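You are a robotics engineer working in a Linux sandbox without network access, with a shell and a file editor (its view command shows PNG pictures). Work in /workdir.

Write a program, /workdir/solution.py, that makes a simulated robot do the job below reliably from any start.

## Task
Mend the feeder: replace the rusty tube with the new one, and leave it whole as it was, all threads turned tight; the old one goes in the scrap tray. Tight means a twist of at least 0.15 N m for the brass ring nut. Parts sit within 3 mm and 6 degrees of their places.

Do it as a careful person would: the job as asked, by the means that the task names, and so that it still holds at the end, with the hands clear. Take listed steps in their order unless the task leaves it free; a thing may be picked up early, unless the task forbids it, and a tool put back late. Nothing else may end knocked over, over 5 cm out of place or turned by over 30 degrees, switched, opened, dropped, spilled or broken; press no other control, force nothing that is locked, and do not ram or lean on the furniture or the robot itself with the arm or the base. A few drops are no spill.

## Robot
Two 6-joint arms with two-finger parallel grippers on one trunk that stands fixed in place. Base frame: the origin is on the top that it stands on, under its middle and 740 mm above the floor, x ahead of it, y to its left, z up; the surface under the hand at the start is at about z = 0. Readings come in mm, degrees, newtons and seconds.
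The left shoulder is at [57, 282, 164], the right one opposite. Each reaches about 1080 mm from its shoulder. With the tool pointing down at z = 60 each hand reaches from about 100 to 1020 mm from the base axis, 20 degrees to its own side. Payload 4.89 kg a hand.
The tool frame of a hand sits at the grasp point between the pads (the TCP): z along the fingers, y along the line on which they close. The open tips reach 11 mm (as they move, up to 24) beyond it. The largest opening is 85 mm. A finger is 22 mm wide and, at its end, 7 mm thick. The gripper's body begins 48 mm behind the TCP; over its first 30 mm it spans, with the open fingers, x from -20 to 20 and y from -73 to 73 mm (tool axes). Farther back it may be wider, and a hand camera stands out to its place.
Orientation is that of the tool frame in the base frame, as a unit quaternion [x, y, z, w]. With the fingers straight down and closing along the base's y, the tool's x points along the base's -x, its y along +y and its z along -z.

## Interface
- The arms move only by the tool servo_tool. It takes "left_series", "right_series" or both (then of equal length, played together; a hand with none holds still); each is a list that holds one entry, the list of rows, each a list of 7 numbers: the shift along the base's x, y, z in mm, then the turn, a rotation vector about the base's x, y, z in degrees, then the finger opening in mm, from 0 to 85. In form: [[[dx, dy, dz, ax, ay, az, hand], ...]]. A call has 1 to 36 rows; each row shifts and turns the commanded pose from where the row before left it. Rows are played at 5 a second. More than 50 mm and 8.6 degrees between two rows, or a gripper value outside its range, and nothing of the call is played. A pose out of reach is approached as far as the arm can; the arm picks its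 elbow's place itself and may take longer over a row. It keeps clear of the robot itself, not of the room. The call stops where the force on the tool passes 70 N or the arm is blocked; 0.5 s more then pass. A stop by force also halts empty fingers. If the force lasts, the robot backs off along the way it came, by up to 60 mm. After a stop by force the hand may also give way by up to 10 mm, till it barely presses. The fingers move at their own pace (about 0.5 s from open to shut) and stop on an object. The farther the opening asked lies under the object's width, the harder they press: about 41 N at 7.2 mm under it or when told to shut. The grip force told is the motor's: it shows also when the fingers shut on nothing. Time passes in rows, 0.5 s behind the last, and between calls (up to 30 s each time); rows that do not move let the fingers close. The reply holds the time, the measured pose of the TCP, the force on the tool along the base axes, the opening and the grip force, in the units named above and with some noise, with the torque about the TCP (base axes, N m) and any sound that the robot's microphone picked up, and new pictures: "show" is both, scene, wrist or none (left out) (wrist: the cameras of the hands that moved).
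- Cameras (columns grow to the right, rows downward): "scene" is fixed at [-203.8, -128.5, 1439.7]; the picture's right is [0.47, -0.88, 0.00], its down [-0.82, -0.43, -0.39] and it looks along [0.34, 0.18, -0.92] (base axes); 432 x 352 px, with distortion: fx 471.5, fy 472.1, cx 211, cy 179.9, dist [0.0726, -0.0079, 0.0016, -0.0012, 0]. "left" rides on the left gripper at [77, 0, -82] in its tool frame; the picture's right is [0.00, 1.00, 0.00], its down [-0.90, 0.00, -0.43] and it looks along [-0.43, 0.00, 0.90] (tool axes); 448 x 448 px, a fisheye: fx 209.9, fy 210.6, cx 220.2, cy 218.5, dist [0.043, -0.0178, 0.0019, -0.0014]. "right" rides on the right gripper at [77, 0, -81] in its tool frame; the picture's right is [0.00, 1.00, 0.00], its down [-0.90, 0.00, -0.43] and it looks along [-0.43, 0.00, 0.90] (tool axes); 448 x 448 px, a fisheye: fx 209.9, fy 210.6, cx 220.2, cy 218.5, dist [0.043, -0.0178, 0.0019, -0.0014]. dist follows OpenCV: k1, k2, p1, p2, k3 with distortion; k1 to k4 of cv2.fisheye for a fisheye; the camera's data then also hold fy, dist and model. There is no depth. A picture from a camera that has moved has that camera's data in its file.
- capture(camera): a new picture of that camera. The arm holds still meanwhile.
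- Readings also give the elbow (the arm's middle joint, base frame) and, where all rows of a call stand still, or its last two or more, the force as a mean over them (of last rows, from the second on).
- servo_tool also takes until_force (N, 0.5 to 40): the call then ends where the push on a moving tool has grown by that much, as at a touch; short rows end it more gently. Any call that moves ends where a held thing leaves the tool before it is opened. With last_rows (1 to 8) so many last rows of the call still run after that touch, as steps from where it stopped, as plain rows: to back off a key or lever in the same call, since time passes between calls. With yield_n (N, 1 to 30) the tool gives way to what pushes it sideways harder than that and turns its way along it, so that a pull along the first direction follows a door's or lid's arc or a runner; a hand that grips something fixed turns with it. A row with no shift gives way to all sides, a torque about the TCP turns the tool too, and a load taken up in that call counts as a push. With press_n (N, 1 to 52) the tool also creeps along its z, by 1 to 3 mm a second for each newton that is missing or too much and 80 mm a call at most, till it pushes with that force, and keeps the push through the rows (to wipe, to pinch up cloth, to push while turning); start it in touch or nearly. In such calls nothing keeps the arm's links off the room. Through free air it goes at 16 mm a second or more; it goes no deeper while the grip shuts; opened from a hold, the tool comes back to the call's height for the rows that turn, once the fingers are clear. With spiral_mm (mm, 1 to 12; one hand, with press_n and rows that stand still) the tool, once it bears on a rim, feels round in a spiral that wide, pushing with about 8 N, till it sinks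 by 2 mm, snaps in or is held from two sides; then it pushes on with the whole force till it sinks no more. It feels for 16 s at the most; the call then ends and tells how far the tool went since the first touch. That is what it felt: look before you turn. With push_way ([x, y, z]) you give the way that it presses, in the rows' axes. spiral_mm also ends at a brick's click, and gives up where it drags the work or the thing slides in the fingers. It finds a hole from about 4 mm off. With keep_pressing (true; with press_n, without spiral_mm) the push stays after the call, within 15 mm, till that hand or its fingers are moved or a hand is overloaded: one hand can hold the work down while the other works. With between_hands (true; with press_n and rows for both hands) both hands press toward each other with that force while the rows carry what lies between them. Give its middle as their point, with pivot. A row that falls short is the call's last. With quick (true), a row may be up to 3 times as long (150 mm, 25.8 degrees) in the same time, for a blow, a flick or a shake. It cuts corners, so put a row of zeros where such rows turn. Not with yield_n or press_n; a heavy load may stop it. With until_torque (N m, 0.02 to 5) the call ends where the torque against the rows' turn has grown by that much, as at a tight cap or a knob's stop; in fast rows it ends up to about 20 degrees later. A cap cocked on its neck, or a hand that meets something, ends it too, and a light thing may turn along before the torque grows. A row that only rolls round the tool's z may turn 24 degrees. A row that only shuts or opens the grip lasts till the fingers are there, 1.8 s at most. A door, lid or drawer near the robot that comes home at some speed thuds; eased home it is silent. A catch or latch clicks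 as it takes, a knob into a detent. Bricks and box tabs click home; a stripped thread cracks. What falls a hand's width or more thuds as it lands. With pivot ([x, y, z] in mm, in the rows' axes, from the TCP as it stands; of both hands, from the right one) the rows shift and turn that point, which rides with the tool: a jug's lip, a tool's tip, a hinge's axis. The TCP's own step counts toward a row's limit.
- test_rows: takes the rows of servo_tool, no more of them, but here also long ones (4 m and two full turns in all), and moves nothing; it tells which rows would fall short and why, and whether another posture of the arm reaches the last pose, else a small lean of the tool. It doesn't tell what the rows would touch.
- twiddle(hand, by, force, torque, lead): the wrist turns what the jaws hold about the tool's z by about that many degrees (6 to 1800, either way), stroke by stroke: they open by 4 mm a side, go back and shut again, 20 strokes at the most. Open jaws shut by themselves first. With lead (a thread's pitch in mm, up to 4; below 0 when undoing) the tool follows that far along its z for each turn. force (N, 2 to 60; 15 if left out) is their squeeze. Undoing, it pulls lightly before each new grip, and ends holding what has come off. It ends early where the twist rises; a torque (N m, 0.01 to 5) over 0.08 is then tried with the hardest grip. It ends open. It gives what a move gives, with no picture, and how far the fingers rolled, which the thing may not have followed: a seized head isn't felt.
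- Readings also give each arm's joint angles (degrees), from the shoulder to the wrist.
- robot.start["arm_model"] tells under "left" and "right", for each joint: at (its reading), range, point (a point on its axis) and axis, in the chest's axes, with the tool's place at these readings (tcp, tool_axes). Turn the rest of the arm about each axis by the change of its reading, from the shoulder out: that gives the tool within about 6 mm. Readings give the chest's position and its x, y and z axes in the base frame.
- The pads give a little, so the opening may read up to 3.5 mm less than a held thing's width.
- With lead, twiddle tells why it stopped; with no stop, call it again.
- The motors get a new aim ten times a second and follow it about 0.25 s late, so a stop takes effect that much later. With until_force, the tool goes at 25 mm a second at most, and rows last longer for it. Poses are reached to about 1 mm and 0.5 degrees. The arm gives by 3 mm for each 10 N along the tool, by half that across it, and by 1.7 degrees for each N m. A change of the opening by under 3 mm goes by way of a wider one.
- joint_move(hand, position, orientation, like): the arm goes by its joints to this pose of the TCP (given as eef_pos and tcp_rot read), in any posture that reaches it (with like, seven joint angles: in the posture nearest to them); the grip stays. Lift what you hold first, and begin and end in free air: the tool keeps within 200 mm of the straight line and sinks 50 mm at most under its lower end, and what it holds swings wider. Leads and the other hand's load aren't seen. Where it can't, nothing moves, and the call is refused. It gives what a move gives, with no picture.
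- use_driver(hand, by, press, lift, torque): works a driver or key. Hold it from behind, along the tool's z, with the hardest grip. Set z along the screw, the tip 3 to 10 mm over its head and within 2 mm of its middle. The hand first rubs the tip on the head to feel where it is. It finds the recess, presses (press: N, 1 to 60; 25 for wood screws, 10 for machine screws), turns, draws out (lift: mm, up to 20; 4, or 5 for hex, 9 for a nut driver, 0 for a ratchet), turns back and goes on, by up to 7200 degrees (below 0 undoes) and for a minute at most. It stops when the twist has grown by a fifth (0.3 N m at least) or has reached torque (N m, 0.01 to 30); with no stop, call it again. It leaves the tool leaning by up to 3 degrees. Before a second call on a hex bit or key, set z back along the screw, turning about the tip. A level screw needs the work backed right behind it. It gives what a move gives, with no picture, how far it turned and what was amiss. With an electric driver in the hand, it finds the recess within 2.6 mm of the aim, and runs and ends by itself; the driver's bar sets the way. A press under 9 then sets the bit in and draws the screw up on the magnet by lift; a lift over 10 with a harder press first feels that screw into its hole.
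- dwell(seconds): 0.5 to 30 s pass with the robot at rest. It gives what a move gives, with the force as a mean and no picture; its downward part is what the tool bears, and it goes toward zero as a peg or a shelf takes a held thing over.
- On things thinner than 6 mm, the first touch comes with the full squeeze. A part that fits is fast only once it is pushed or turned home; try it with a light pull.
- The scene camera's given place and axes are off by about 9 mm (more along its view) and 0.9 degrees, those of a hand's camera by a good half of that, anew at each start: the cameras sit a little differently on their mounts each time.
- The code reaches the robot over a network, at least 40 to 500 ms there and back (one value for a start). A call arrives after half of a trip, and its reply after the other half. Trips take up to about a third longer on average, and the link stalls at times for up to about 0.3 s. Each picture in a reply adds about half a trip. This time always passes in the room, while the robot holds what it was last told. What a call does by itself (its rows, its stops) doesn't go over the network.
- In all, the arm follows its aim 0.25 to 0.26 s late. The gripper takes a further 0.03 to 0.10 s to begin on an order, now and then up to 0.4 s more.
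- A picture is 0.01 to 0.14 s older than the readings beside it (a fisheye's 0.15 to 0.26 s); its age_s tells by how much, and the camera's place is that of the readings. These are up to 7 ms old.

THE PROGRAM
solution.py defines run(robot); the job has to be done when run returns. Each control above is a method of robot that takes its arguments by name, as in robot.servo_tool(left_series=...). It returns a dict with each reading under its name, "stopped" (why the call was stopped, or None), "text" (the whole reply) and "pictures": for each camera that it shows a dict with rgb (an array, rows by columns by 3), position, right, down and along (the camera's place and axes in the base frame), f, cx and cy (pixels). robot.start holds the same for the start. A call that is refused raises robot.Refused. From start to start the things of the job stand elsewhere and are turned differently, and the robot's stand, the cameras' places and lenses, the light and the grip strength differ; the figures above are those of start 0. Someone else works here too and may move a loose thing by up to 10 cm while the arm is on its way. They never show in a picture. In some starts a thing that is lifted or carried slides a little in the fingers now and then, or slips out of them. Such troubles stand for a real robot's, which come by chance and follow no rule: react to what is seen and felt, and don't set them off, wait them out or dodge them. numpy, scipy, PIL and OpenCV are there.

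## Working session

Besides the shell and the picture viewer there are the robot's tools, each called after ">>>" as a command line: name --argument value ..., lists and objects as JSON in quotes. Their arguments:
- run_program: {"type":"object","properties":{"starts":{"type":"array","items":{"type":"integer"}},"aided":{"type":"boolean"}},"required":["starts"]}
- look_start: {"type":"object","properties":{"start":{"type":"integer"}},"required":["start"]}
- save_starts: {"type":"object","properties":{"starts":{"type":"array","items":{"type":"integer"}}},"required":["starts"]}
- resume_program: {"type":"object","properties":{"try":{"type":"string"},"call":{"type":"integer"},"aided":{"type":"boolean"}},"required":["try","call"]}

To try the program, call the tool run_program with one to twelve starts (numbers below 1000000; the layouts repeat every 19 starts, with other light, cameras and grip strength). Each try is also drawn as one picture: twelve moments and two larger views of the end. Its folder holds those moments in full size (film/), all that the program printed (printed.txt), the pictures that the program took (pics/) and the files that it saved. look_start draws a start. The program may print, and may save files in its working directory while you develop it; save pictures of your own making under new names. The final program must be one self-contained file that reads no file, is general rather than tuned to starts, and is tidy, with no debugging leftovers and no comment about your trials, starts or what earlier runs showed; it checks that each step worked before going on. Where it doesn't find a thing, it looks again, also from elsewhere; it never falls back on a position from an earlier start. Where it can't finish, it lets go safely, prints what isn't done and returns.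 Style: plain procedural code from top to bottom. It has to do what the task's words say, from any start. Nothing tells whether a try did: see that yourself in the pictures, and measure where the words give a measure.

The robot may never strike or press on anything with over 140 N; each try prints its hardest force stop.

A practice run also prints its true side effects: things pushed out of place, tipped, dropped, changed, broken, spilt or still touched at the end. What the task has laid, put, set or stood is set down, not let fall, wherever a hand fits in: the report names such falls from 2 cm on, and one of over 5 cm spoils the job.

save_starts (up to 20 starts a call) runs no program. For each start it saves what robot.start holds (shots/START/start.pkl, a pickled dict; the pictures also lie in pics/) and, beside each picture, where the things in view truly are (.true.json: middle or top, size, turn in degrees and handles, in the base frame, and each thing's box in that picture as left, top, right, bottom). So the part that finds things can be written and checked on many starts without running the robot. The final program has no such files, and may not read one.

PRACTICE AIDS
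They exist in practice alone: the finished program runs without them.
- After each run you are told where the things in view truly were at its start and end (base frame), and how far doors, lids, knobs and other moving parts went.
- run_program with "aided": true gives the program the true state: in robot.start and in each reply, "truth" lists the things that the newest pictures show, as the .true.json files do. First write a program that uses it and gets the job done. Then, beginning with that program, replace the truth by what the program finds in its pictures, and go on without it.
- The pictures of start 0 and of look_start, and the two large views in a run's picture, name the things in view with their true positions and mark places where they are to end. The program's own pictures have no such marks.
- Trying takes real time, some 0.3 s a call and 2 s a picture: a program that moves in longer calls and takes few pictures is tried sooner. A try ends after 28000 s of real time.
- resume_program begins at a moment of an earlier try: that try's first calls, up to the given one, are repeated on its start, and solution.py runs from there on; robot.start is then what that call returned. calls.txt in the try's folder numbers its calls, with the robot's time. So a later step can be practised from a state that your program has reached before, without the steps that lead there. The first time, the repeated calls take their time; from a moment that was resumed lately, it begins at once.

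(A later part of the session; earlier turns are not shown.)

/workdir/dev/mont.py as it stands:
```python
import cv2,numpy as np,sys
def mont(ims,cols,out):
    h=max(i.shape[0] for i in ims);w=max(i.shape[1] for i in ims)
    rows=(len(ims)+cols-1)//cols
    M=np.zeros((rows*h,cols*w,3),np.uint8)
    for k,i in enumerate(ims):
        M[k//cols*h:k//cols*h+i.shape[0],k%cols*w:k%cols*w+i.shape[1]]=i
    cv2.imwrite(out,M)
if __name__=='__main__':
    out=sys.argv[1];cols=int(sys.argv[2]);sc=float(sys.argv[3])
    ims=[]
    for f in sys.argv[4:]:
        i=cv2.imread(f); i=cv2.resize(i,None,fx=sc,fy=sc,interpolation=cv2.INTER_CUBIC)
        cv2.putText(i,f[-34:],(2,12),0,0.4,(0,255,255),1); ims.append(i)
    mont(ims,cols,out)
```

View /workdir/dev/m.png

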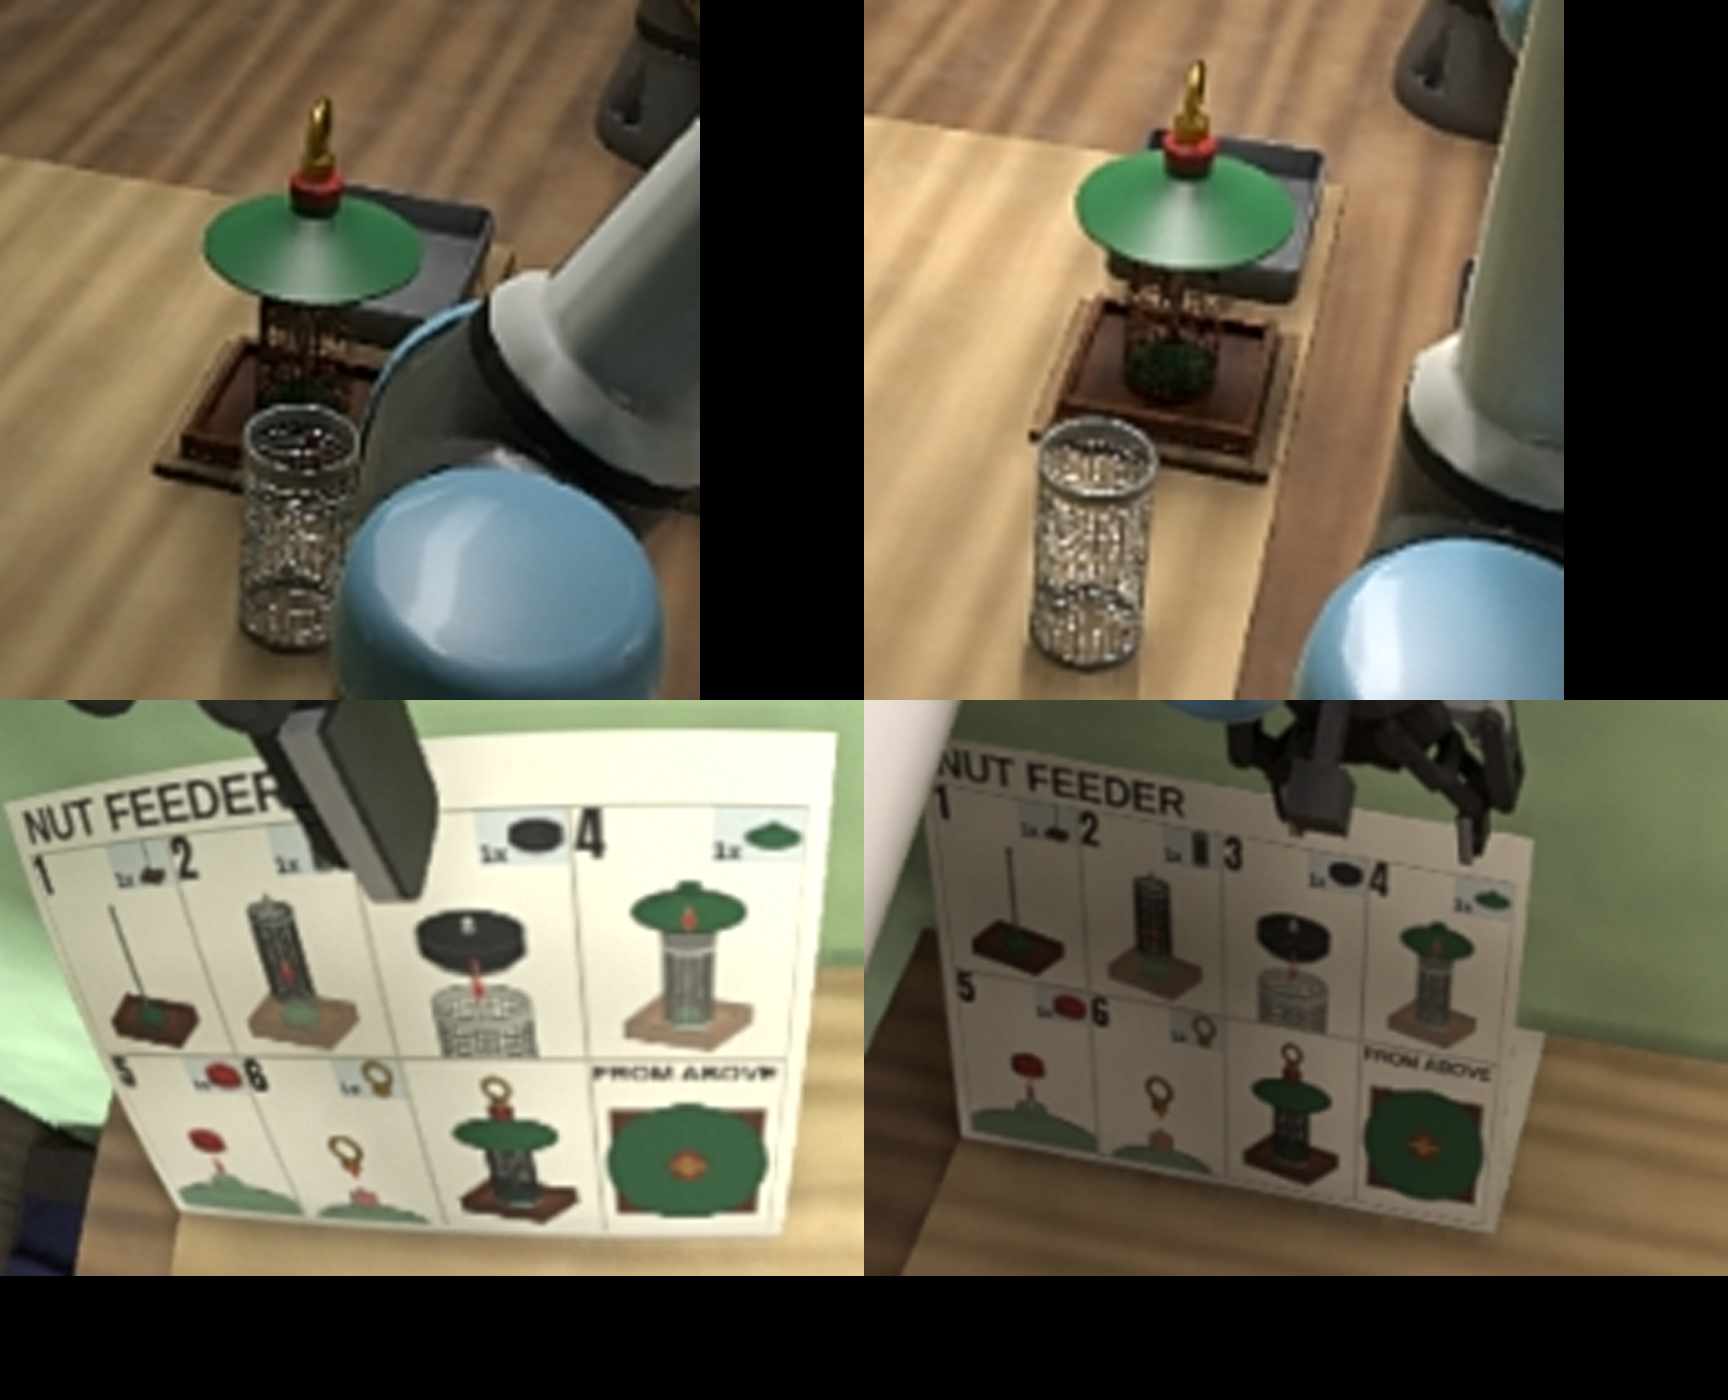

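```bash
cd /workdir; cat > dev/base.py <<'E'
import numpy as np, cv2, pickle
from scipy.spatial.transform import Rotation as Rot

S = {}

def note(r):
    S['r'] = r
    return r

def pos(h):
    return np.array(S['r'][h + '_eef_pos'], float)

def rot(h):
    return Rot.from_quat(S['r'][h + '_tcp_rot'])

def down(yaw, pitch=0.0):
    """camera side points to bearing yaw; pitch leans the fingers toward the camera's opposite side"""
    return Rot.from_euler('z', yaw - 180, degrees=True) * Rot.from_quat([0, 1, 0, 0]) * Rot.from_euler('y', -pitch, degrees=True)

def rows_to(h, p, R=None, gap=None, step=40., turn=8., p0=None, R0=None):
    p0 = pos(h) if p0 is None else p0
    R0 = rot(h) if R0 is None else R0
    d = np.array(p, float) - p0
    w = np.zeros(3) if R is None else (R * R0.inv()).as_rotvec(degrees=True)
    n = int(max(1, np.ceil(np.linalg.norm(d) / step), np.ceil(np.linalg.norm(w) / turn)))
    g = S['gap'][h] if gap is None else gap
    return [[*(d / n), *(w / n), g] for _ in range(n)]

def play(h, rows, **kw):
    rows = [[float(v) for v in r] for r in rows]
    for i in range(0, len(rows), 36):
        r = note(S['robot'].servo_tool(**{h + '_series': [rows[i:i + 36]]}, **kw))
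        S['gap'][h] = rows[i:i + 36][-1][6]
        if r['stopped']:
            print('STOP', r['stopped'])
            break
    return r

def move(h, p, R=None, gap=None, step=40., turn=8., **kw):
    return play(h, rows_to(h, p, R, gap, step, turn), **kw)

def grip(h, gap):
    return play(h, [[0, 0, 0, 0, 0, 0, gap]])

def brief(h, tag=''):
    r = S['r']
    print(tag, 't', r['time'], 'p', r[h + '_eef_pos'], 'F', r[h + '_contact_force'], 'T', r[h + '_wrist_torque'], 'gap', r[h + '_finger_gap'], 'gf', r[h + '_grip_force'], 'J', r[h + '_joint angles'], r['stopped'])

def snap(h, name):
    r = S['robot'].capture(camera=h)
    pic = r['pictures'][h]
    pickle.dump({'pic': pic, 'truth': r.get('truth'), 'r': {k: v for k, v in S['r'].items() if k != 'pictures'}}, open(name + '.pkl', 'wb'))
    cv2.imwrite(name + '.png', pic['rgb'][..., ::-1])
    return r

def init(robot):
    S['robot'] = robot
    S['r'] = robot.start
    S['gap'] = {h: (85 if robot.start[h + '_finger_gap'] > 84 else 0) for h in ('left', 'right')}

def truth(r, name):
    for t in r['truth'] if isinstance(r['truth'], list) else r['truth']['things']:
        if t['name'] == name:
            return t
E
cat > dev/e1.py <<'E'
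def run(robot):
    init(robot)
    print(robot.start['truth'])
    h='left'
    move(h,[400,426,330],down(180,25)); brief(h); r=snap(h,'leaf1')
    print(r.keys()); print(r['text'])
    move(h,[430,500,260],down(180,30)); brief(h); snap(h,'leaf2')
    move(h,[430,350,260],down(180,30)); brief(h); snap(h,'leaf3')
    move(h,[350,250,400],down(180,0)); brief(h)
    move(h,[300,150,400],down(90,0)); brief(h); snap(h,'a0')
    move(h,[225,20,330],down(90,0)); brief(h); snap(h,'a1')
    move(h,[225,20,270],down(90,0)); brief(h); snap(h,'a2')
    move(h,[225,20,330],down(90,0)); brief(h)
    move(h,[225,20,330],down(0,0)); brief(h); snap(h,'a3')
    move(h,[225,20,270],down(0,0)); brief(h); snap(h,'a4')
    move(h,[330,20,270],down(0,25)); brief(h); snap(h,'a5')
    move(h,[310,20,190],down(0,45)); brief(h); snap(h,'a6')
    move(h,[320,20,110],down(0,45)); brief(h); snap(h,'a7')
    move(h,[330,20,270],down(0,25)); brief(h)
    move(h,[158,192,250],down(0,0)); brief(h); snap(h,'a8')
    move(h,[158,192,170],down(0,0)); brief(h); snap(h,'a9')
    move(h,[158,192,250],down(0,0)); brief(h)
E
cat dev/base.py dev/e1.py > solution.py
```

```text
(no output)
```

>>> run_program --starts '[0]' --aided true

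```text
start 0: the program ran to its end; ended at 31 s after 30 calls; force stops 0; side effects: none; picture: runs/003_start0/film.png
truly, at the start (base frame, mm): new tube middle [158.0, 192.0, 69.0], turned -54.0 degrees; feeder roof middle [225.0, 20.0, 155.0], turned -90.0 degrees; red rain cap middle [225.0, 20.0, 178.0], turned -90.0 degrees; brass ring nut middle [225.0, 20.0, 206.0], turned -90.0 degrees; rusty tube middle [225.0, 20.0, 81.0], turned -90.0 degrees; scrap tray top [225.0, -158.0, 16.0], turned -90.0 degrees; leaflet middle [592.0, 426.0, 145.0], turned -90.0 degrees; nut feeder job board middle [421.0, 200.0, 11.0], turned -90.0 degrees
truly, at the end (base frame, mm): new tube middle [158.0, 192.0, 69.0], turned -54.0 degrees; feeder roof middle [225.0, 20.0, 155.0], turned -90.0 degrees; red rain cap middle [225.0, 20.0, 178.0], turned -90.0 degrees; brass ring nut middle [225.0, 20.0, 206.0], turned -90.0 degrees; rusty tube middle [225.0, 20.0, 81.0], turned -90.0 degrees; scrap tray top [225.0, -158.0, 16.0], turned -90.0 degrees; feeder foot middle [225.0, 20.0, 103.0], turned -90.0 degrees; nut feeder job board middle [421.0, 200.0, 11.0], turned -90.0 degrees; scrap tray middle [225.0, -158.0, 27.0], turned -90.0 degrees
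tilt': 0, 'foot_top_z': [0.0, 21.0]}]
 t 1.8 p [400.3, 427.5, 329.4] F [-0.2, 0.3, 0.5] T [-0.07, 0.02, -0.03] gap 85.2 gf 0.1 J [-36.3, -42.7, 0.0, 127.4, 105.5, 75.3, -33.7] None
dict_keys(['stopped', 'text', 'taken', 'truth', 'pictures'])
taken
 t 3.5 p [428.6, 501.5, 261.0] F [0.0, -0.3, 0.3] T [-0.01, 0.02, 0.02] gap 85.2 gf 0.0 J [-49.2, -36.8, 0.0, 136.8, 120.3, 67.7, -45.2] None
 t 5.3 p [429.6, 347.8, 257.9] F [0.1, -0.4, 0.2] T [0.02, -0.01, -0.01] gap 85.2 gf 0.1 J [-14.5, -35.5, 0.0, 139.1, 133.2, 83.2, -12.5] None
 t 7.2 p [352.3, 246.5, 401.0] F [-0.2, -0.2, -0.2] T [0.03, 0.0, -0.01] gap 85.2 gf 0.1 J [7.6, -23.6, 0.0, 100.4, 77.0, 90.1, 7.5] None
 t 10.3 p [298.7, 151.9, 400.6] F [0.2, 0.6, -0.3] T [-0.02, -0.03, 0.03] gap 85.2 gf 0.0 J [26.8, -20.4, 0.0, 98.5, 77.7, 90.6, -63.5] None
 t 12.3 p [224.5, 21.0, 330.9] F [0.7, 0.6, -0.4] T [0.03, 0.02, -0.01] gap 85.2 gf 0.0 J [49.4, -11.2, 0.0, 102.4, 91.4, 89.9, -40.2] None
 t 13.7 p [225.0, 21.4, 269.8] F [-0.2, 1.1, 0.5] T [0.03, 0.0, 0.01] gap 85.2 gf 0.1 J [49.3, -10.4, 0.0, 110.7, 100.5, 89.8, -40.9] None
 t 15.0 p [225.1, 20.0, 332.2] F [-0.3, -0.4, 0.1] T [-0.01, -0.02, -0.02] gap 85.2 gf 0.1 J [49.5, -11.0, 0.0, 102.1, 91.2, 89.9, -40.7] None
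 t 18.1 p [225.7, 18.5, 327.0] F [0.0, -0.1, 0.1] T [-0.01, -0.01, 0.01] gap 85.2 gf 0.1 J [49.6, -10.7, 0.0, 102.5, 91.8, 90.0, -130.1] None
 t 19.5 p [224.2, 19.3, 268.4] F [0.3, 0.5, 0.7] T [-0.02, 0.02, 0.01] gap 85.2 gf 0.0 J [50.0, -9.9, 0.0, 110.5, 100.7, 90.5, -130.1] None
 t 21.3 p [332.2, 21.3, 270.8] F [0.6, -0.6, -1.1] T [0.01, 0.07, 0.01] gap 85.2 gf 0.1 J [32.5, 6.8, 0.0, 91.9, 77.0, 76.7, -150.2] None
 t 22.9 p [307.4, 22.3, 189.4] F [-0.4, 0.1, 0.3] T [0.01, 0.0, -0.01] gap 85.2 gf 0.1 J [30.0, 16.7, 0.0, 95.1, 70.8, 69.1, -157.6] None
 t 24.4 p [319.0, 18.8, 111.8] F [-0.1, -0.5, 0.2] T [0.02, 0.02, -0.02] gap 85.2 gf 0.0 J [30.0, 22.9, 0.0, 98.9, 80.8, 69.7, -157.8] None
 t 26.4 p [329.9, 19.8, 270.3] F [0.1, -0.1, -0.3] T [-0.02, 0.04, 0.02] gap 85.2 gf 0.0 J [32.9, 6.5, 0.0, 92.3, 77.8, 76.7, -149.7] None
 t 28.5 p [159.4, 189.9, 248.7] F [-0.3, 0.1, -0.6] T [0.0, 0.05, 0.02] gap 85.2 gf 0.0 J [33.8, -41.6, 0.0, 130.3, 88.9, 89.6, -146.2] None
 t 29.9 p [158.1, 189.1, 170.4] F [-0.2, -0.2, -0.4] T [-0.01, 0.02, 0.01] gap 85.2 gf 0.1 J [34.9, -39.5, 0.0, 141.2, 101.4, 90.1, -145.2] None
 t 31.2 p [157.8, 194.9, 249.4] F [1.1, -0.2, -0.2] T [0.02, 0.01, -0.02] gap 85.2 gf 0.0 J [33.6, -42.4, 0.0, 130.5, 88.2, 90.1, -146.5] None
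```

```bash
cd /workdir; ls runs/003_start0 runs/003_start0/*/ | head -80; head -c 2500 runs/003_start0/printed.txt; D=$(dirname $(find runs/003_start0 -name leaf1.png)); python3 dev/mont.py dev/m.png 2 2 $D/leaf1.png $D/leaf2.png $D/leaf3.png $D/a0.png;  python3 dev/mont.py dev/m2.png 3 1.4 $D/a[1-9].png
```

```text
runs/003_start0:
a0.pkl
a0.png
a1.pkl
a1.png
a2.pkl
a2.png
a3.pkl
a3.png
a4.pkl
a4.png
a5.pkl
a5.png
a6.pkl
a6.png
a7.pkl
a7.png
a8.pkl
a8.png
a9.pkl
a9.png
calls.txt
film
film.png
leaf1.pkl
leaf1.png
leaf2.pkl
leaf2.png
leaf3.pkl
leaf3.png
pics
printed.txt
solution.py

runs/003_start0/film/:
00_0s.png
01_5s.png
02_5s.png
03_10s.png
04_10s.png
05_18s.png
06_18s.png
07_24s.png
08_24s.png
09_30s.png
10_30s.png
11_31s.png

runs/003_start0/pics/:
000_left.json
000_left.png
000_right.json
000_right.png
000_scene.json
000_scene.png
002_left.json
002_left.png
004_left.json
004_left.png
007_left.json
007_left.png
011_left.json
011_left.png
013_left.json
013_left.png
015_left.json
015_left.png
019_left.json
019_left.png
021_left.json
021_left.png
023_left.json
023_left.png
025_left.json
025_left.png
028_left.json
028_left.png
031_left.json
031_left.png
034_left.json
[{'name': 'new tube', 'centre': [158.0, 192.0, 69.0], 'size': [56.0, 55.0, 114.0], 'yaw': -54.0, 'tilt': 0, 'foot_top_z': [12.0, 126.0]}, {'name': 'feeder roof', 'centre': [225.0, 20.0, 155.0], 'size': [120.0, 117.0, 34.0], 'yaw': -90.0, 'tilt': 0, 'foot_top_z': [138.0, 172.0]}, {'name': 'red rain cap', 'centre': [225.0, 20.0, 178.0], 'size': [28.0, 27.0, 12.0], 'yaw': -90.0, 'tilt': 0, 'foot_top_z': [172.0, 184.0]}, {'name': 'brass ring nut', 'centre': [225.0, 20.0, 206.0], 'size': [36.0, 18.0, 45.0], 'yaw': -90.0, 'tilt': 0, 'foot_top_z': [184.0, 229.0]}, {'name': 'rusty tube', 'centre': [225.0, 20.0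, 81.0], 'size': [56.0, 55.0, 114.0], 'yaw': -90.0, 'tilt': 0, 'foot_top_z': [24.0, 138.0]}, {'name': 'scrap tray', 'top': [225.0, -158.0, 16.0], 'size': [144.0, 114.0], 'yaw': -90.0}, {'name': 'leaflet', 'centre': [592.0, 426.0, 145.0], 'size': [420.0, 193.0, 265.0], 'yaw': -90.0, 'tilt': 0, 'foot_top_z': [12.0, 277.0]}, {'name': 'nut feeder job board', 'centre': [421.0, 200.0, 11.0], 'size': [880.0, 540.0, 21.0], 'yaw': -90.0, 'tilt': 0, 'foot_top_z': [0.0, 21.0]}]
 t 1.8 p [400.3, 427.5, 329.4] F [-0.2, 0.3, 0.5] T [-0.07, 0.02, -0.03] gap 85.2 gf 0.1 J [-36.3, -42.7, 0.0, 127.4, 105.5, 75.3, -33.7] None
dict_keys(['stopped', 'text', 'taken', 'truth', 'pictures'])
taken
 t 3.5 p [428.6, 501.5, 261.0] F [0.0, -0.3, 0.3] T [-0.01, 0.02, 0.02] gap 85.2 gf 0.0 J [-49.2, -36.8, 0.0, 136.8, 120.3, 67.7, -45.2] None
 t 5.3 p [429.6, 347.8, 257.9] F [0.1, -0.4, 0.2] T [0.02, -0.01, -0.01] gap 85.2 gf 0.1 J [-14.5, -35.5, 0.0, 139.1, 133.2, 83.2, -12.5] None
 t 7.2 p [352.3, 246.5, 401.0] F [-0.2, -0.2, -0.2] T [0.03, 0.0, -0.01] gap 85.2 gf 0.1 J [7.6, -23.6, 0.0, 100.4, 77.0, 90.1, 7.5] None
 t 10.3 p [298.7, 151.9, 400.6] F [0.2, 0.6, -0.3] T [-0.02, -0.03, 0.03] gap 85.2 gf 0.0 J [26.8, -20.4, 0.0, 98.5, 77.7, 90.6, -63.5] None
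 t 12.3 p [224.5, 21.0, 330.9] F [0.7, 0.6, -0.4] T [0.03, 0.02, -0.01] gap 85.2 gf 0.0 J [49.4, -11.2, 0.0, 102.4, 91.4, 89.9, -40.2] None
 t 13.7 p [225.0, 21.4, 269.8] F [-0.2, 1.1, 0.5] T [0.03, 0.0, 0.01] gap 85.2 gf 0.1 J [49.3, -10.4, 0.0, 110.7, 100.5, 89.8, -40.9] None
 t 15.0 p [225.1, 20.0, 332.2] F [-0.3, -0.4, 0.1] T [-0.01, -0.02, -0.02] gap 85.2 gf 0.1 J [49.5, -11.0, 0.0, 102.1, 91.2, 89.9, -40.7] None
 t 18.1 p [225.7, 18.5, 327.0] F [0.0, -0.1, 0.1] T [-0.01, -0.01, 0.01] gap 85.2 gf 0.1 J [49.6, -10.7, 0.0, 102.5, 91.8, 90.0, -130.1] None
 t 19.5 p [224.2, 19.3, 268.4] F [0.3, 0.5, 0.7] T [-0.02, 0.02, 0.01] gap 85.2 g
```

View /workdir/dev/m.png

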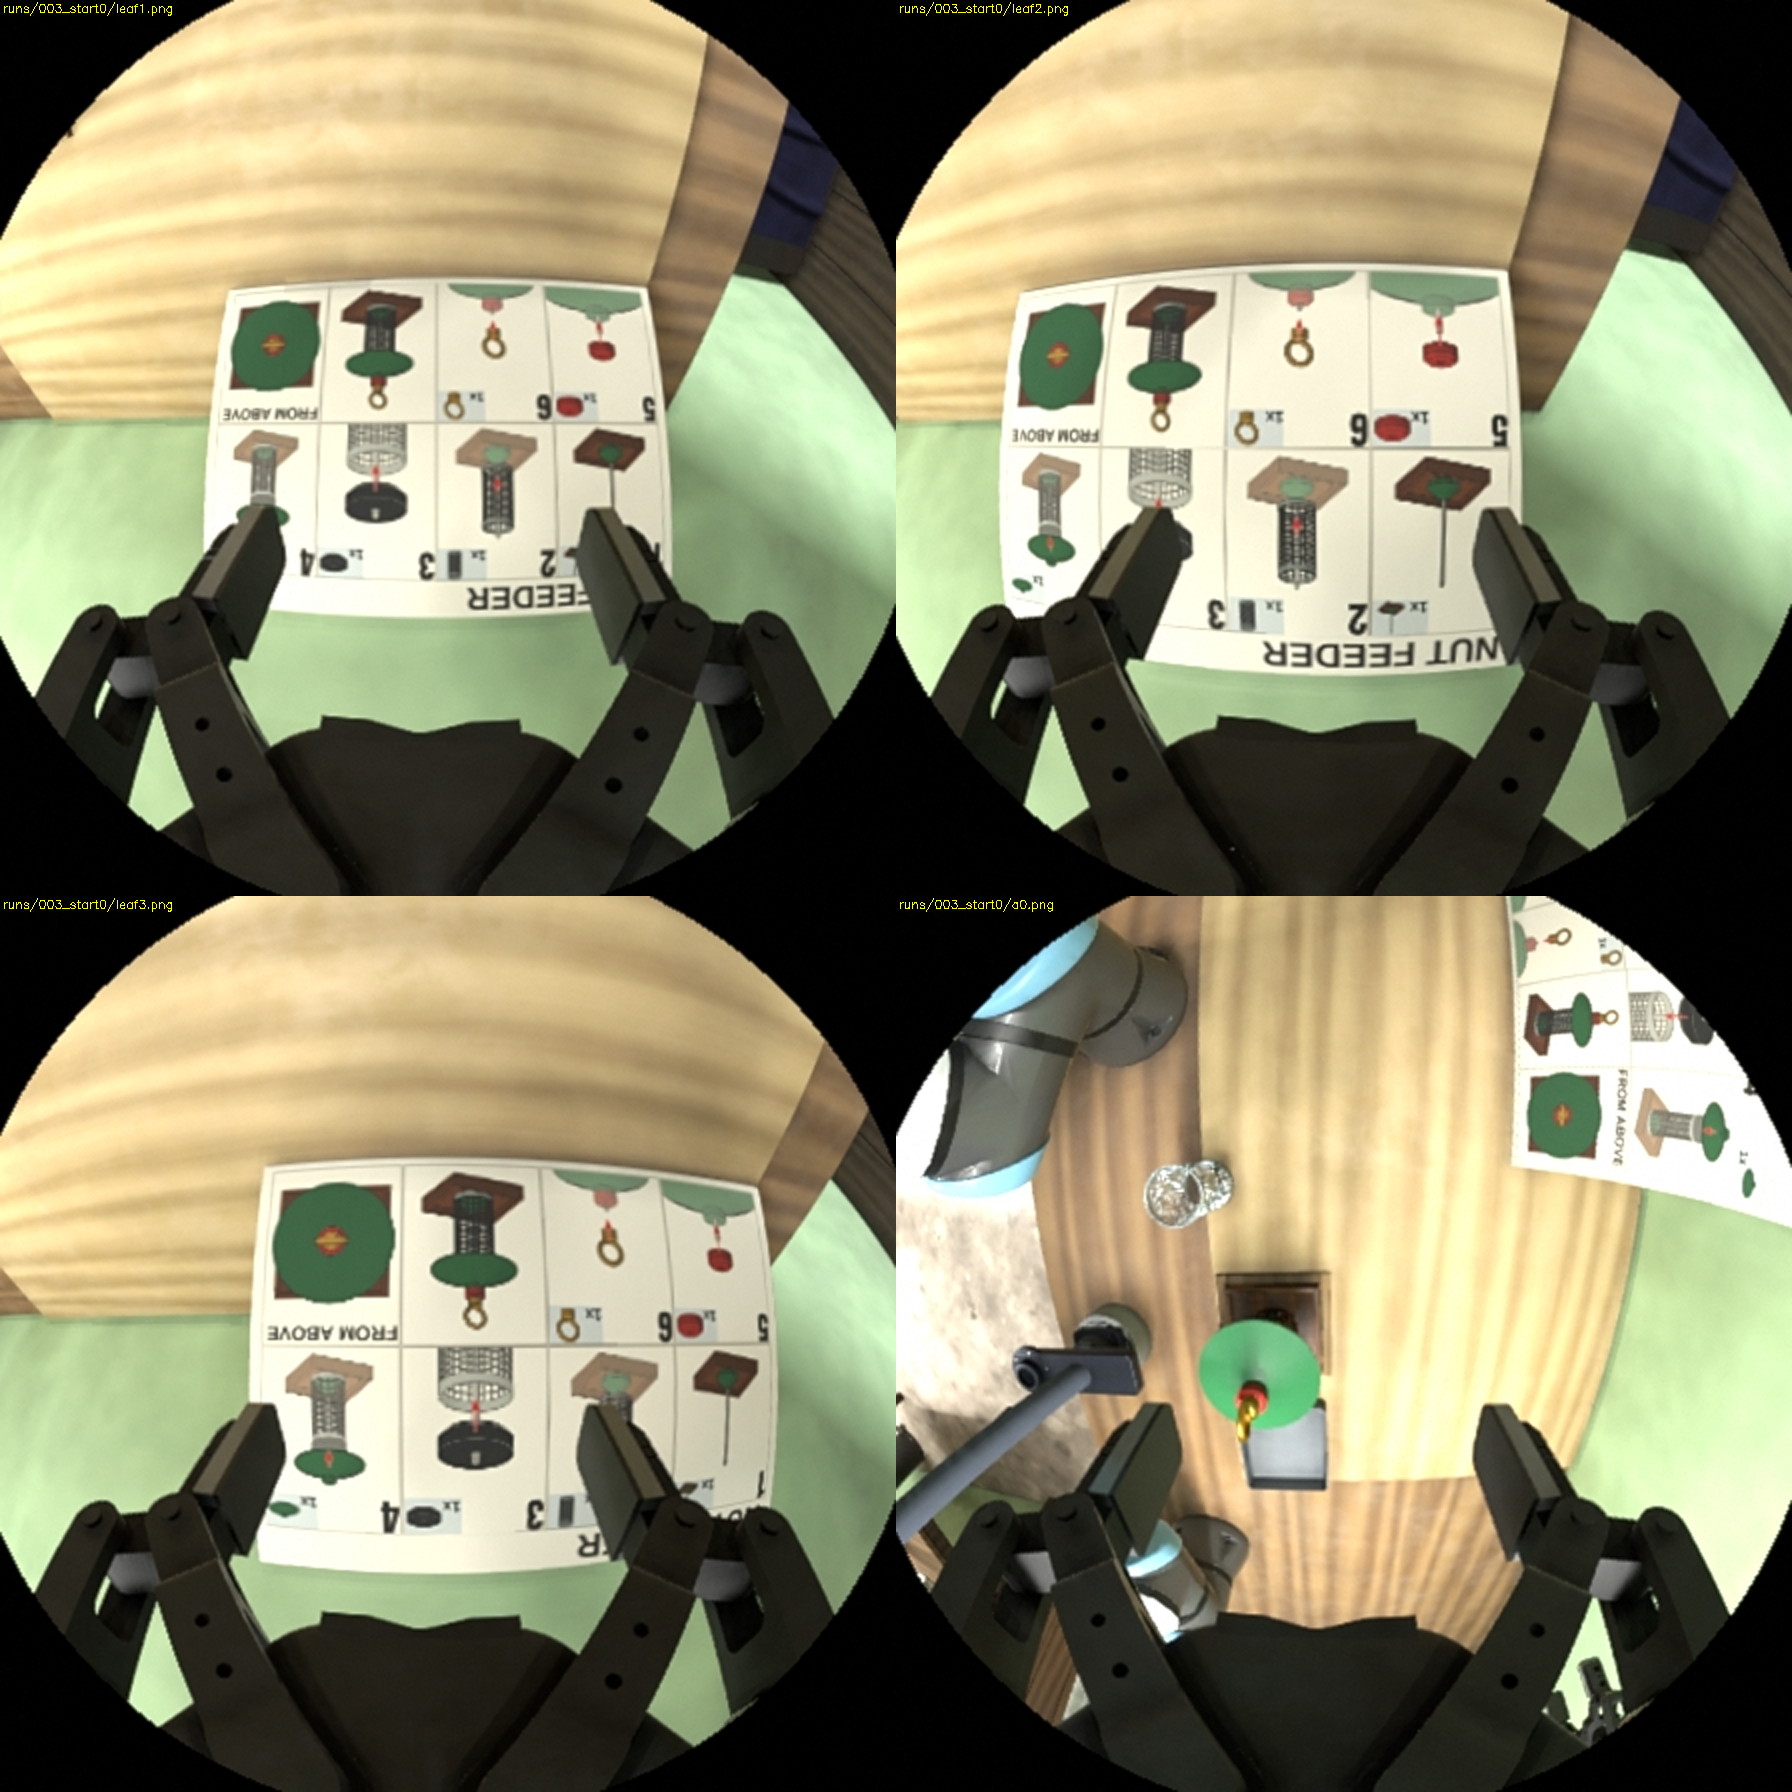

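View /workdir/dev/m2.png

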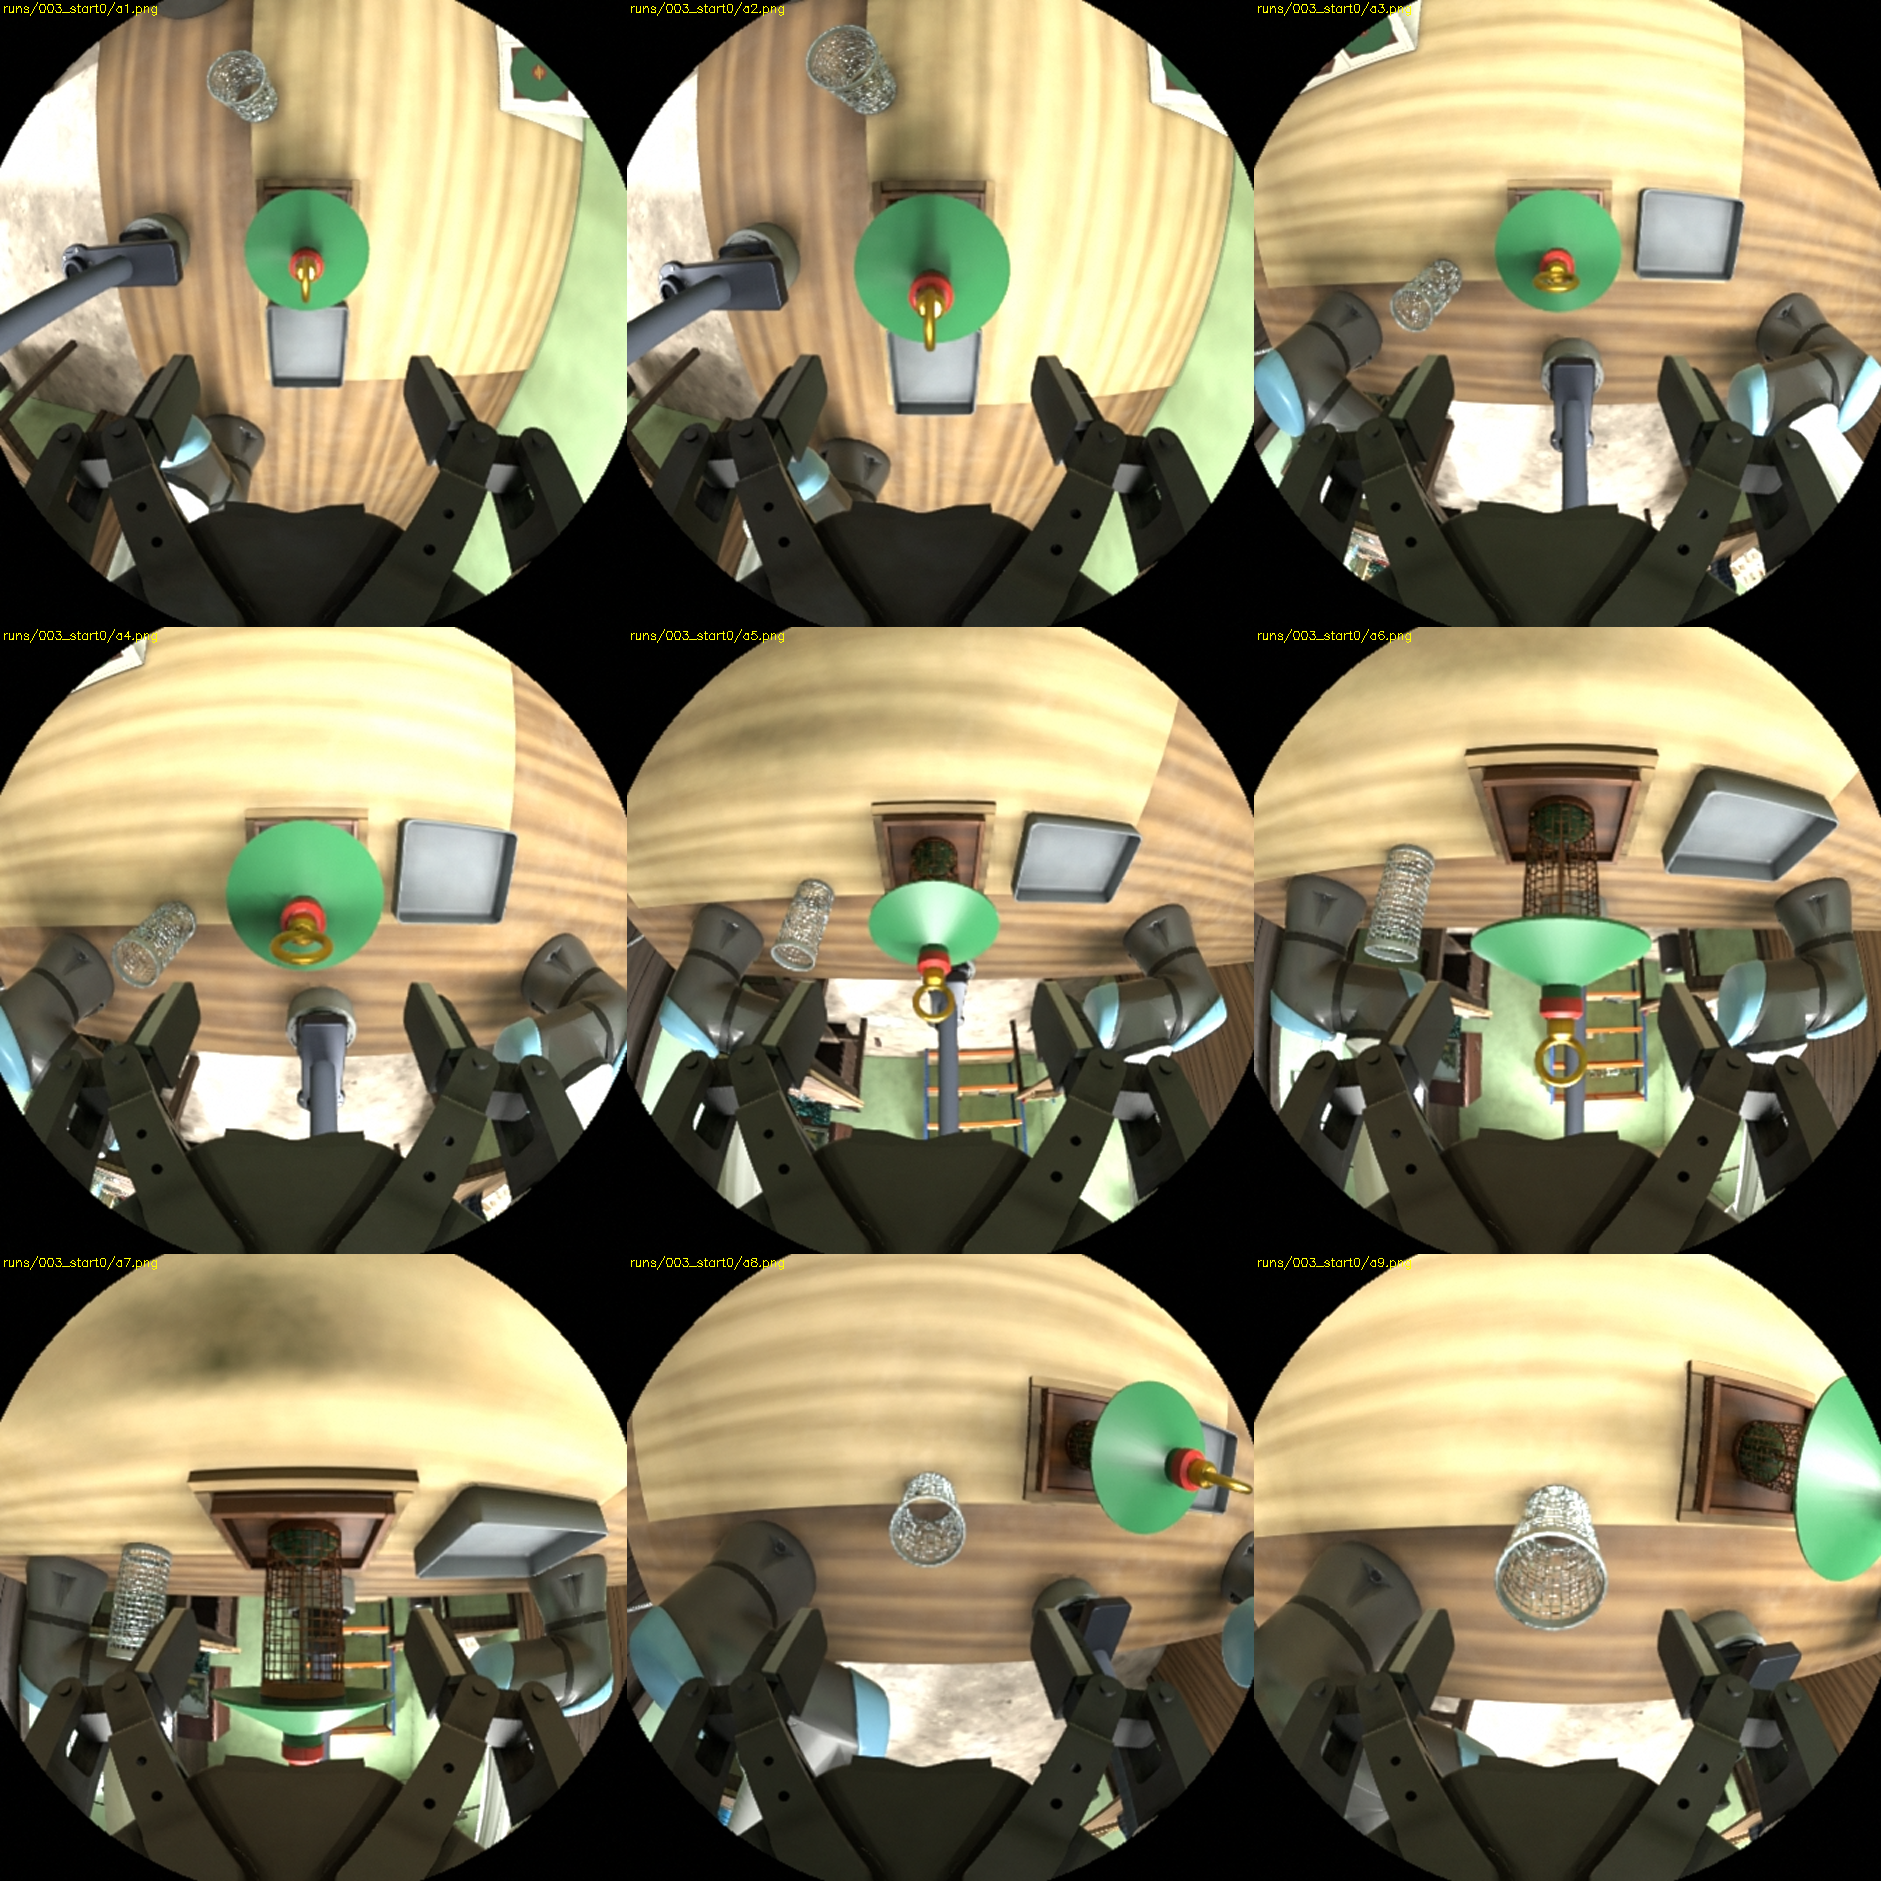

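```bash
cd /workdir; cat > dev/base.py <<'E'
import numpy as np, cv2, pickle
from scipy.spatial.transform import Rotation as Rot

S = {}

def note(r):
    S['r'] = r
    return r

def pos(h):
    return np.array(S['r'][h + '_eef_pos'], float)

def rot(h):
    return Rot.from_quat(S['r'][h + '_tcp_rot'])

def down(yaw, pitch=0.0):
    return Rot.from_euler('z', yaw - 180, degrees=True) * Rot.from_quat([0, 1, 0, 0]) * Rot.from_euler('y', -pitch, degrees=True)

def sync(h):
    S['p'][h] = pos(h); S['R'][h] = rot(h)

def rows_to(h, p, R=None, gap=None, step=40., turn=8.):
    d = np.array(p, float) - S['p'][h]
    w = np.zeros(3) if R is None else (R * S['R'][h].inv()).as_rotvec(degrees=True)
    n = int(max(1, np.ceil(np.linalg.norm(d) / step), np.ceil(np.linalg.norm(w) / turn)))
    g = S['gap'][h] if gap is None else gap
    return [[*(d / n), *(w / n), g] for _ in range(n)]

def play(h, rows, **kw):
    rows = [[float(v) for v in r] for r in rows]
    for i in range(0, len(rows), 36):
        part = rows[i:i + 36]
        r = note(S['robot'].servo_tool(**{h + '_series': [part]}, **kw))
        S['gap'][h] = part[-1][6]
        for w in part:
            S['p'][h] = S['p'][h] + w[:3]
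            S['R'][h] = Rot.from_rotvec(w[3:6], degrees=True) * S['R'][h]
        if r['stopped'] or 'press_n' in kw:
            print('STOP', r['stopped'])
            sync(h)
            break
    return r

def still(h, n=2):
    return [[0, 0, 0, 0, 0, 0, S['gap'][h]]] * n

def move(h, p, R=None, gap=None, step=40., turn=8., rest=2, **kw):
    if gap is not None: S['gap'][h] = gap
    return play(h, rows_to(h, p, R, gap, step, turn) + still(h, rest), **kw)

def grip(h, gap):
    return play(h, [[0, 0, 0, 0, 0, 0, gap]])

def brief(h, tag=''):
    r = S['r']
    e = (rot(h) * S['R'][h].inv()).as_rotvec(degrees=True)
    print(tag, 't', r['time'], 'p', r[h + '_eef_pos'], 'err', np.round(pos(h) - S['p'][h], 1), np.round(e, 1), 'F', r[h + '_contact_force'], 'T', r[h + '_wrist_torque'], 'gap', r[h + '_finger_gap'], 'gf', r[h + '_grip_force'], 'J7', r[h + '_joint angles'][6], r['stopped'] or '')
    extra = [l for l in r['text'].split('\n') if not l.startswith(('left_', 'right_', 'time', 'chest'))]
    if extra: print('    ', extra)

def snap(h, name):
    r = S['robot'].capture(camera=h)
    pic = r['pictures'][h]
    pickle.dump({'pic': pic, 'truth': r.get('truth'), 'r': {k: v for k, v in S['r'].items() if k != 'pictures'}}, open(name + '.pkl', 'wb'))
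    cv2.imwrite(name + '.png', pic['rgb'][..., ::-1])
    return r

def init(robot):
    S['robot'] = robot
    S['r'] = robot.start
    S['gap'] = {h: (85 if robot.start[h + '_finger_gap'] > 84 else 0) for h in ('left', 'right')}
    S['p'] = {}; S['R'] = {}
    sync('left'); sync('right')

def tr(r, *names):
    for t in r['truth']:
        if any(n in t['name'] for n in names):
            print('      ', t['name'], t.get('centre'), t['size'], t['yaw'], t.get('tilt'), t.get('foot_top_z'))

def roll(h, deg, dz=0., step=20., **kw):
    n = int(np.ceil(abs(deg) / step))
    return play(h, [[0, 0, dz / n, 0, 0, deg / n, S['gap'][h]]] * n + still(h, 2), **kw)
E
cat > dev/e2.py <<'E'
def run(robot):
    init(robot)
    h='left'
    move(h,[225,20,330],down(90,0)); brief(h)
    play(h,still(h,5)); brief(h)
    for d in ([1,0,0],[0,1,0],[-0.5,0,0],[0,-.5,0],[-.5,-.5,0]):
        move(h,S['p'][h]+d); brief(h,str(d))
    move(h,[225,20,260],down(90,0),gap=50); brief(h)
    move(h,[225,20,221],step=15); brief(h)
    grip(h,0); brief(h,'grip'); tr(snap(h,'g0'),'nut')
    for k in range(3):
        roll(h,10,step=2); brief(h,'10deg')
    for k in range(5):
        roll(h,30,step=10); brief(h,'30deg')
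    tr(snap(h,'g1'),'nut')
    for k in range(4):
        grip(h,55); roll(h,-180); brief(h,'back'); grip(h,0); brief(h,'grip')
        roll(h,180); brief(h,'turned')
        tr(snap(h,f'g{k+2}'),'nut')
E
cat dev/base.py dev/e2.py > solution.py
```

```text
(no output)
```

>>> run_program --starts '[0]' --aided true

```text
start 0: the program ran to its end; ended at 68 s after 40 calls; force stops 0; side effects: nf nut is still touched; picture: runs/004_start0/film.png
truly, at the start (base frame, mm): new tube middle [158.0, 192.0, 69.0], turned -54.0 degrees; feeder roof middle [225.0, 20.0, 155.0], turned -90.0 degrees; red rain cap middle [225.0, 20.0, 178.0], turned -90.0 degrees; brass ring nut middle [225.0, 20.0, 206.0], turned -90.0 degrees; rusty tube middle [225.0, 20.0, 81.0], turned -90.0 degrees; scrap tray top [225.0, -158.0, 16.0], turned -90.0 degrees; leaflet middle [592.0, 426.0, 145.0], turned -90.0 degrees; nut feeder job board middle [421.0, 200.0, 11.0], turned -90.0 degrees
truly, at the end (base frame, mm): new tube middle [158.0, 192.0, 69.0], turned -54.0 degrees; feeder roof middle [225.0, 20.0, 155.0], turned -90.0 degrees; red rain cap middle [225.0, 20.0, 178.0], turned -90.0 degrees; brass ring nut middle [225.0, 20.0, 209.0], turned 90.0 degrees; rusty tube middle [225.0, 20.0, 81.0], turned -90.0 degrees; scrap tray top [225.0, -158.0, 16.0], turned -90.0 degrees; feeder foot middle [225.0, 20.0, 103.0], turned -90.0 degrees; scrap tray middle [225.0, -158.0, 27.0], turned -90.0 degrees; nut feeder job board middle [421.0, 200.0, 11.0], turned -90.0 degrees
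[421.0, 200.0, 11.0] [880.0, 540.0, 21.0] -90.0 0 [0.0, 21.0]
back t 45.3 p [224.7, 19.4, 221.2] err [-0.3 -0.6  0.2] [-0.2  0.1  0.2] F [0.0, -0.7, -0.8] T [0.05, 0.01, -0.04] gap 55.0 gf 0.0 J7 -40.4 
     ["left joints allow a turn about the tool's z of: [130.0, -210.0]"]
grip t 46.5 p [224.4, 19.5, 222.7] err [-0.6 -0.5  1.7] [-0.2  0.1  0.2] F [-1.0, 1.0, 4.2] T [-0.03, -0.03, -0.03] gap 5.7 gf 39.8 J7 -40.4 
     ["left joints allow a turn about the tool's z of: [130.0, -210.0]"]
turned t 49.4 p [224.6, 19.8, 223.2] err [-0.4 -0.2  2.2] [ 0.2 -0.1 -0.2] F [-1.8, 1.5, 5.9] T [0.04, 0.03, -0.02] gap 5.7 gf 39.8 J7 139.6 
     ["left joints allow a turn about the tool's z of: [310.0, -30.0]"]
       brass ring nut [225.0, 20.0, 208.0] [36.0, 18.0, 45.0] 90.0 0 [185.0, 230.0]
       nut feeder job board [421.0, 200.0, 11.0] [880.0, 540.0, 21.0] -90.0 0 [0.0, 21.0]
back t 54.3 p [224.6, 19.6, 220.6] err [-0.4 -0.4 -0.4] [ 0.1  0.1 -0.2] F [0.5, 0.0, 0.0] T [-0.04, -0.01, 0.0] gap 54.7 gf 0.0 J7 -40.5 
     ["left joints allow a turn about the tool's z of: [130.0, -210.0]"]
grip t 55.8 p [225.0, 19.2, 223.2] err [ 0.  -0.8  2.2] [0. 0. 0.] F [0.2, 1.7, 5.6] T [-0.03, -0.04, -0.06] gap 6.2 gf 40.1 J7 -40.5 
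     ["left joints allow a turn about the tool's z of: [130.0, -210.0]"]
turned t 58.7 p [225.0, 18.5, 224.2] err [ 0.  -1.5  3.2] [ 0.2 -0.1  0.2] F [-1.2, 3.9, 8.7] T [0.19, 0.07, 0.01] gap 6.2 gf 39.8 J7 139.9 
     ["left joints allow a turn about the tool's z of: [310.0, -30.0]"]
       brass ring nut [225.0, 18.0, 209.0] [36.0, 18.0, 45.0] -90.0 0 [186.0, 231.0]
       nut feeder job board [421.0, 200.0, 11.0] [880.0, 540.0, 21.0] -90.0 0 [0.0, 21.0]
back t 63.4 p [224.5, 19.5, 220.7] err [-0.5 -0.5 -0.3] [ 0.   0.2 -0.2] F [-0.5, 0.2, 0.3] T [0.02, -0.01, 0.01] gap 54.7 gf 0.2 J7 -40.5 
     ["left joints allow a turn about the tool's z of: [130.0, -210.0]"]
grip t 64.7 p [225.3, 19.2, 223.9] err [ 0.3 -0.8  2.9] [-0.1  0.1  0. ] F [-0.3, 1.2, 7.0] T [0.0, 0.0, -0.01] gap 5.9 gf 39.8 J7 -40.5 
     ["left joints allow a turn about the tool's z of: [130.0, -210.0]"]
turned t 67.5 p [225.4, 19.8, 224.2] err [ 0.4 -0.2  3.2] [ 0.1 -0.1 -0.2] F [-1.2, -0.7, 9.4] T [0.13, 0.06, -0.02] gap 5.9 gf 39.9 J7 139.4 
     ["left joints allow a turn about the tool's z of: [310.0, -30.0]"]
       brass ring nut [225.0, 20.0, 209.0] [36.0, 18.0, 45.0] 90.0 0 [186.0, 231.0]
       nut feeder job board [421.0, 200.0, 11.0] [880.0, 540.0, 21.0] -90.0 0 [0.0, 21.0]
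```

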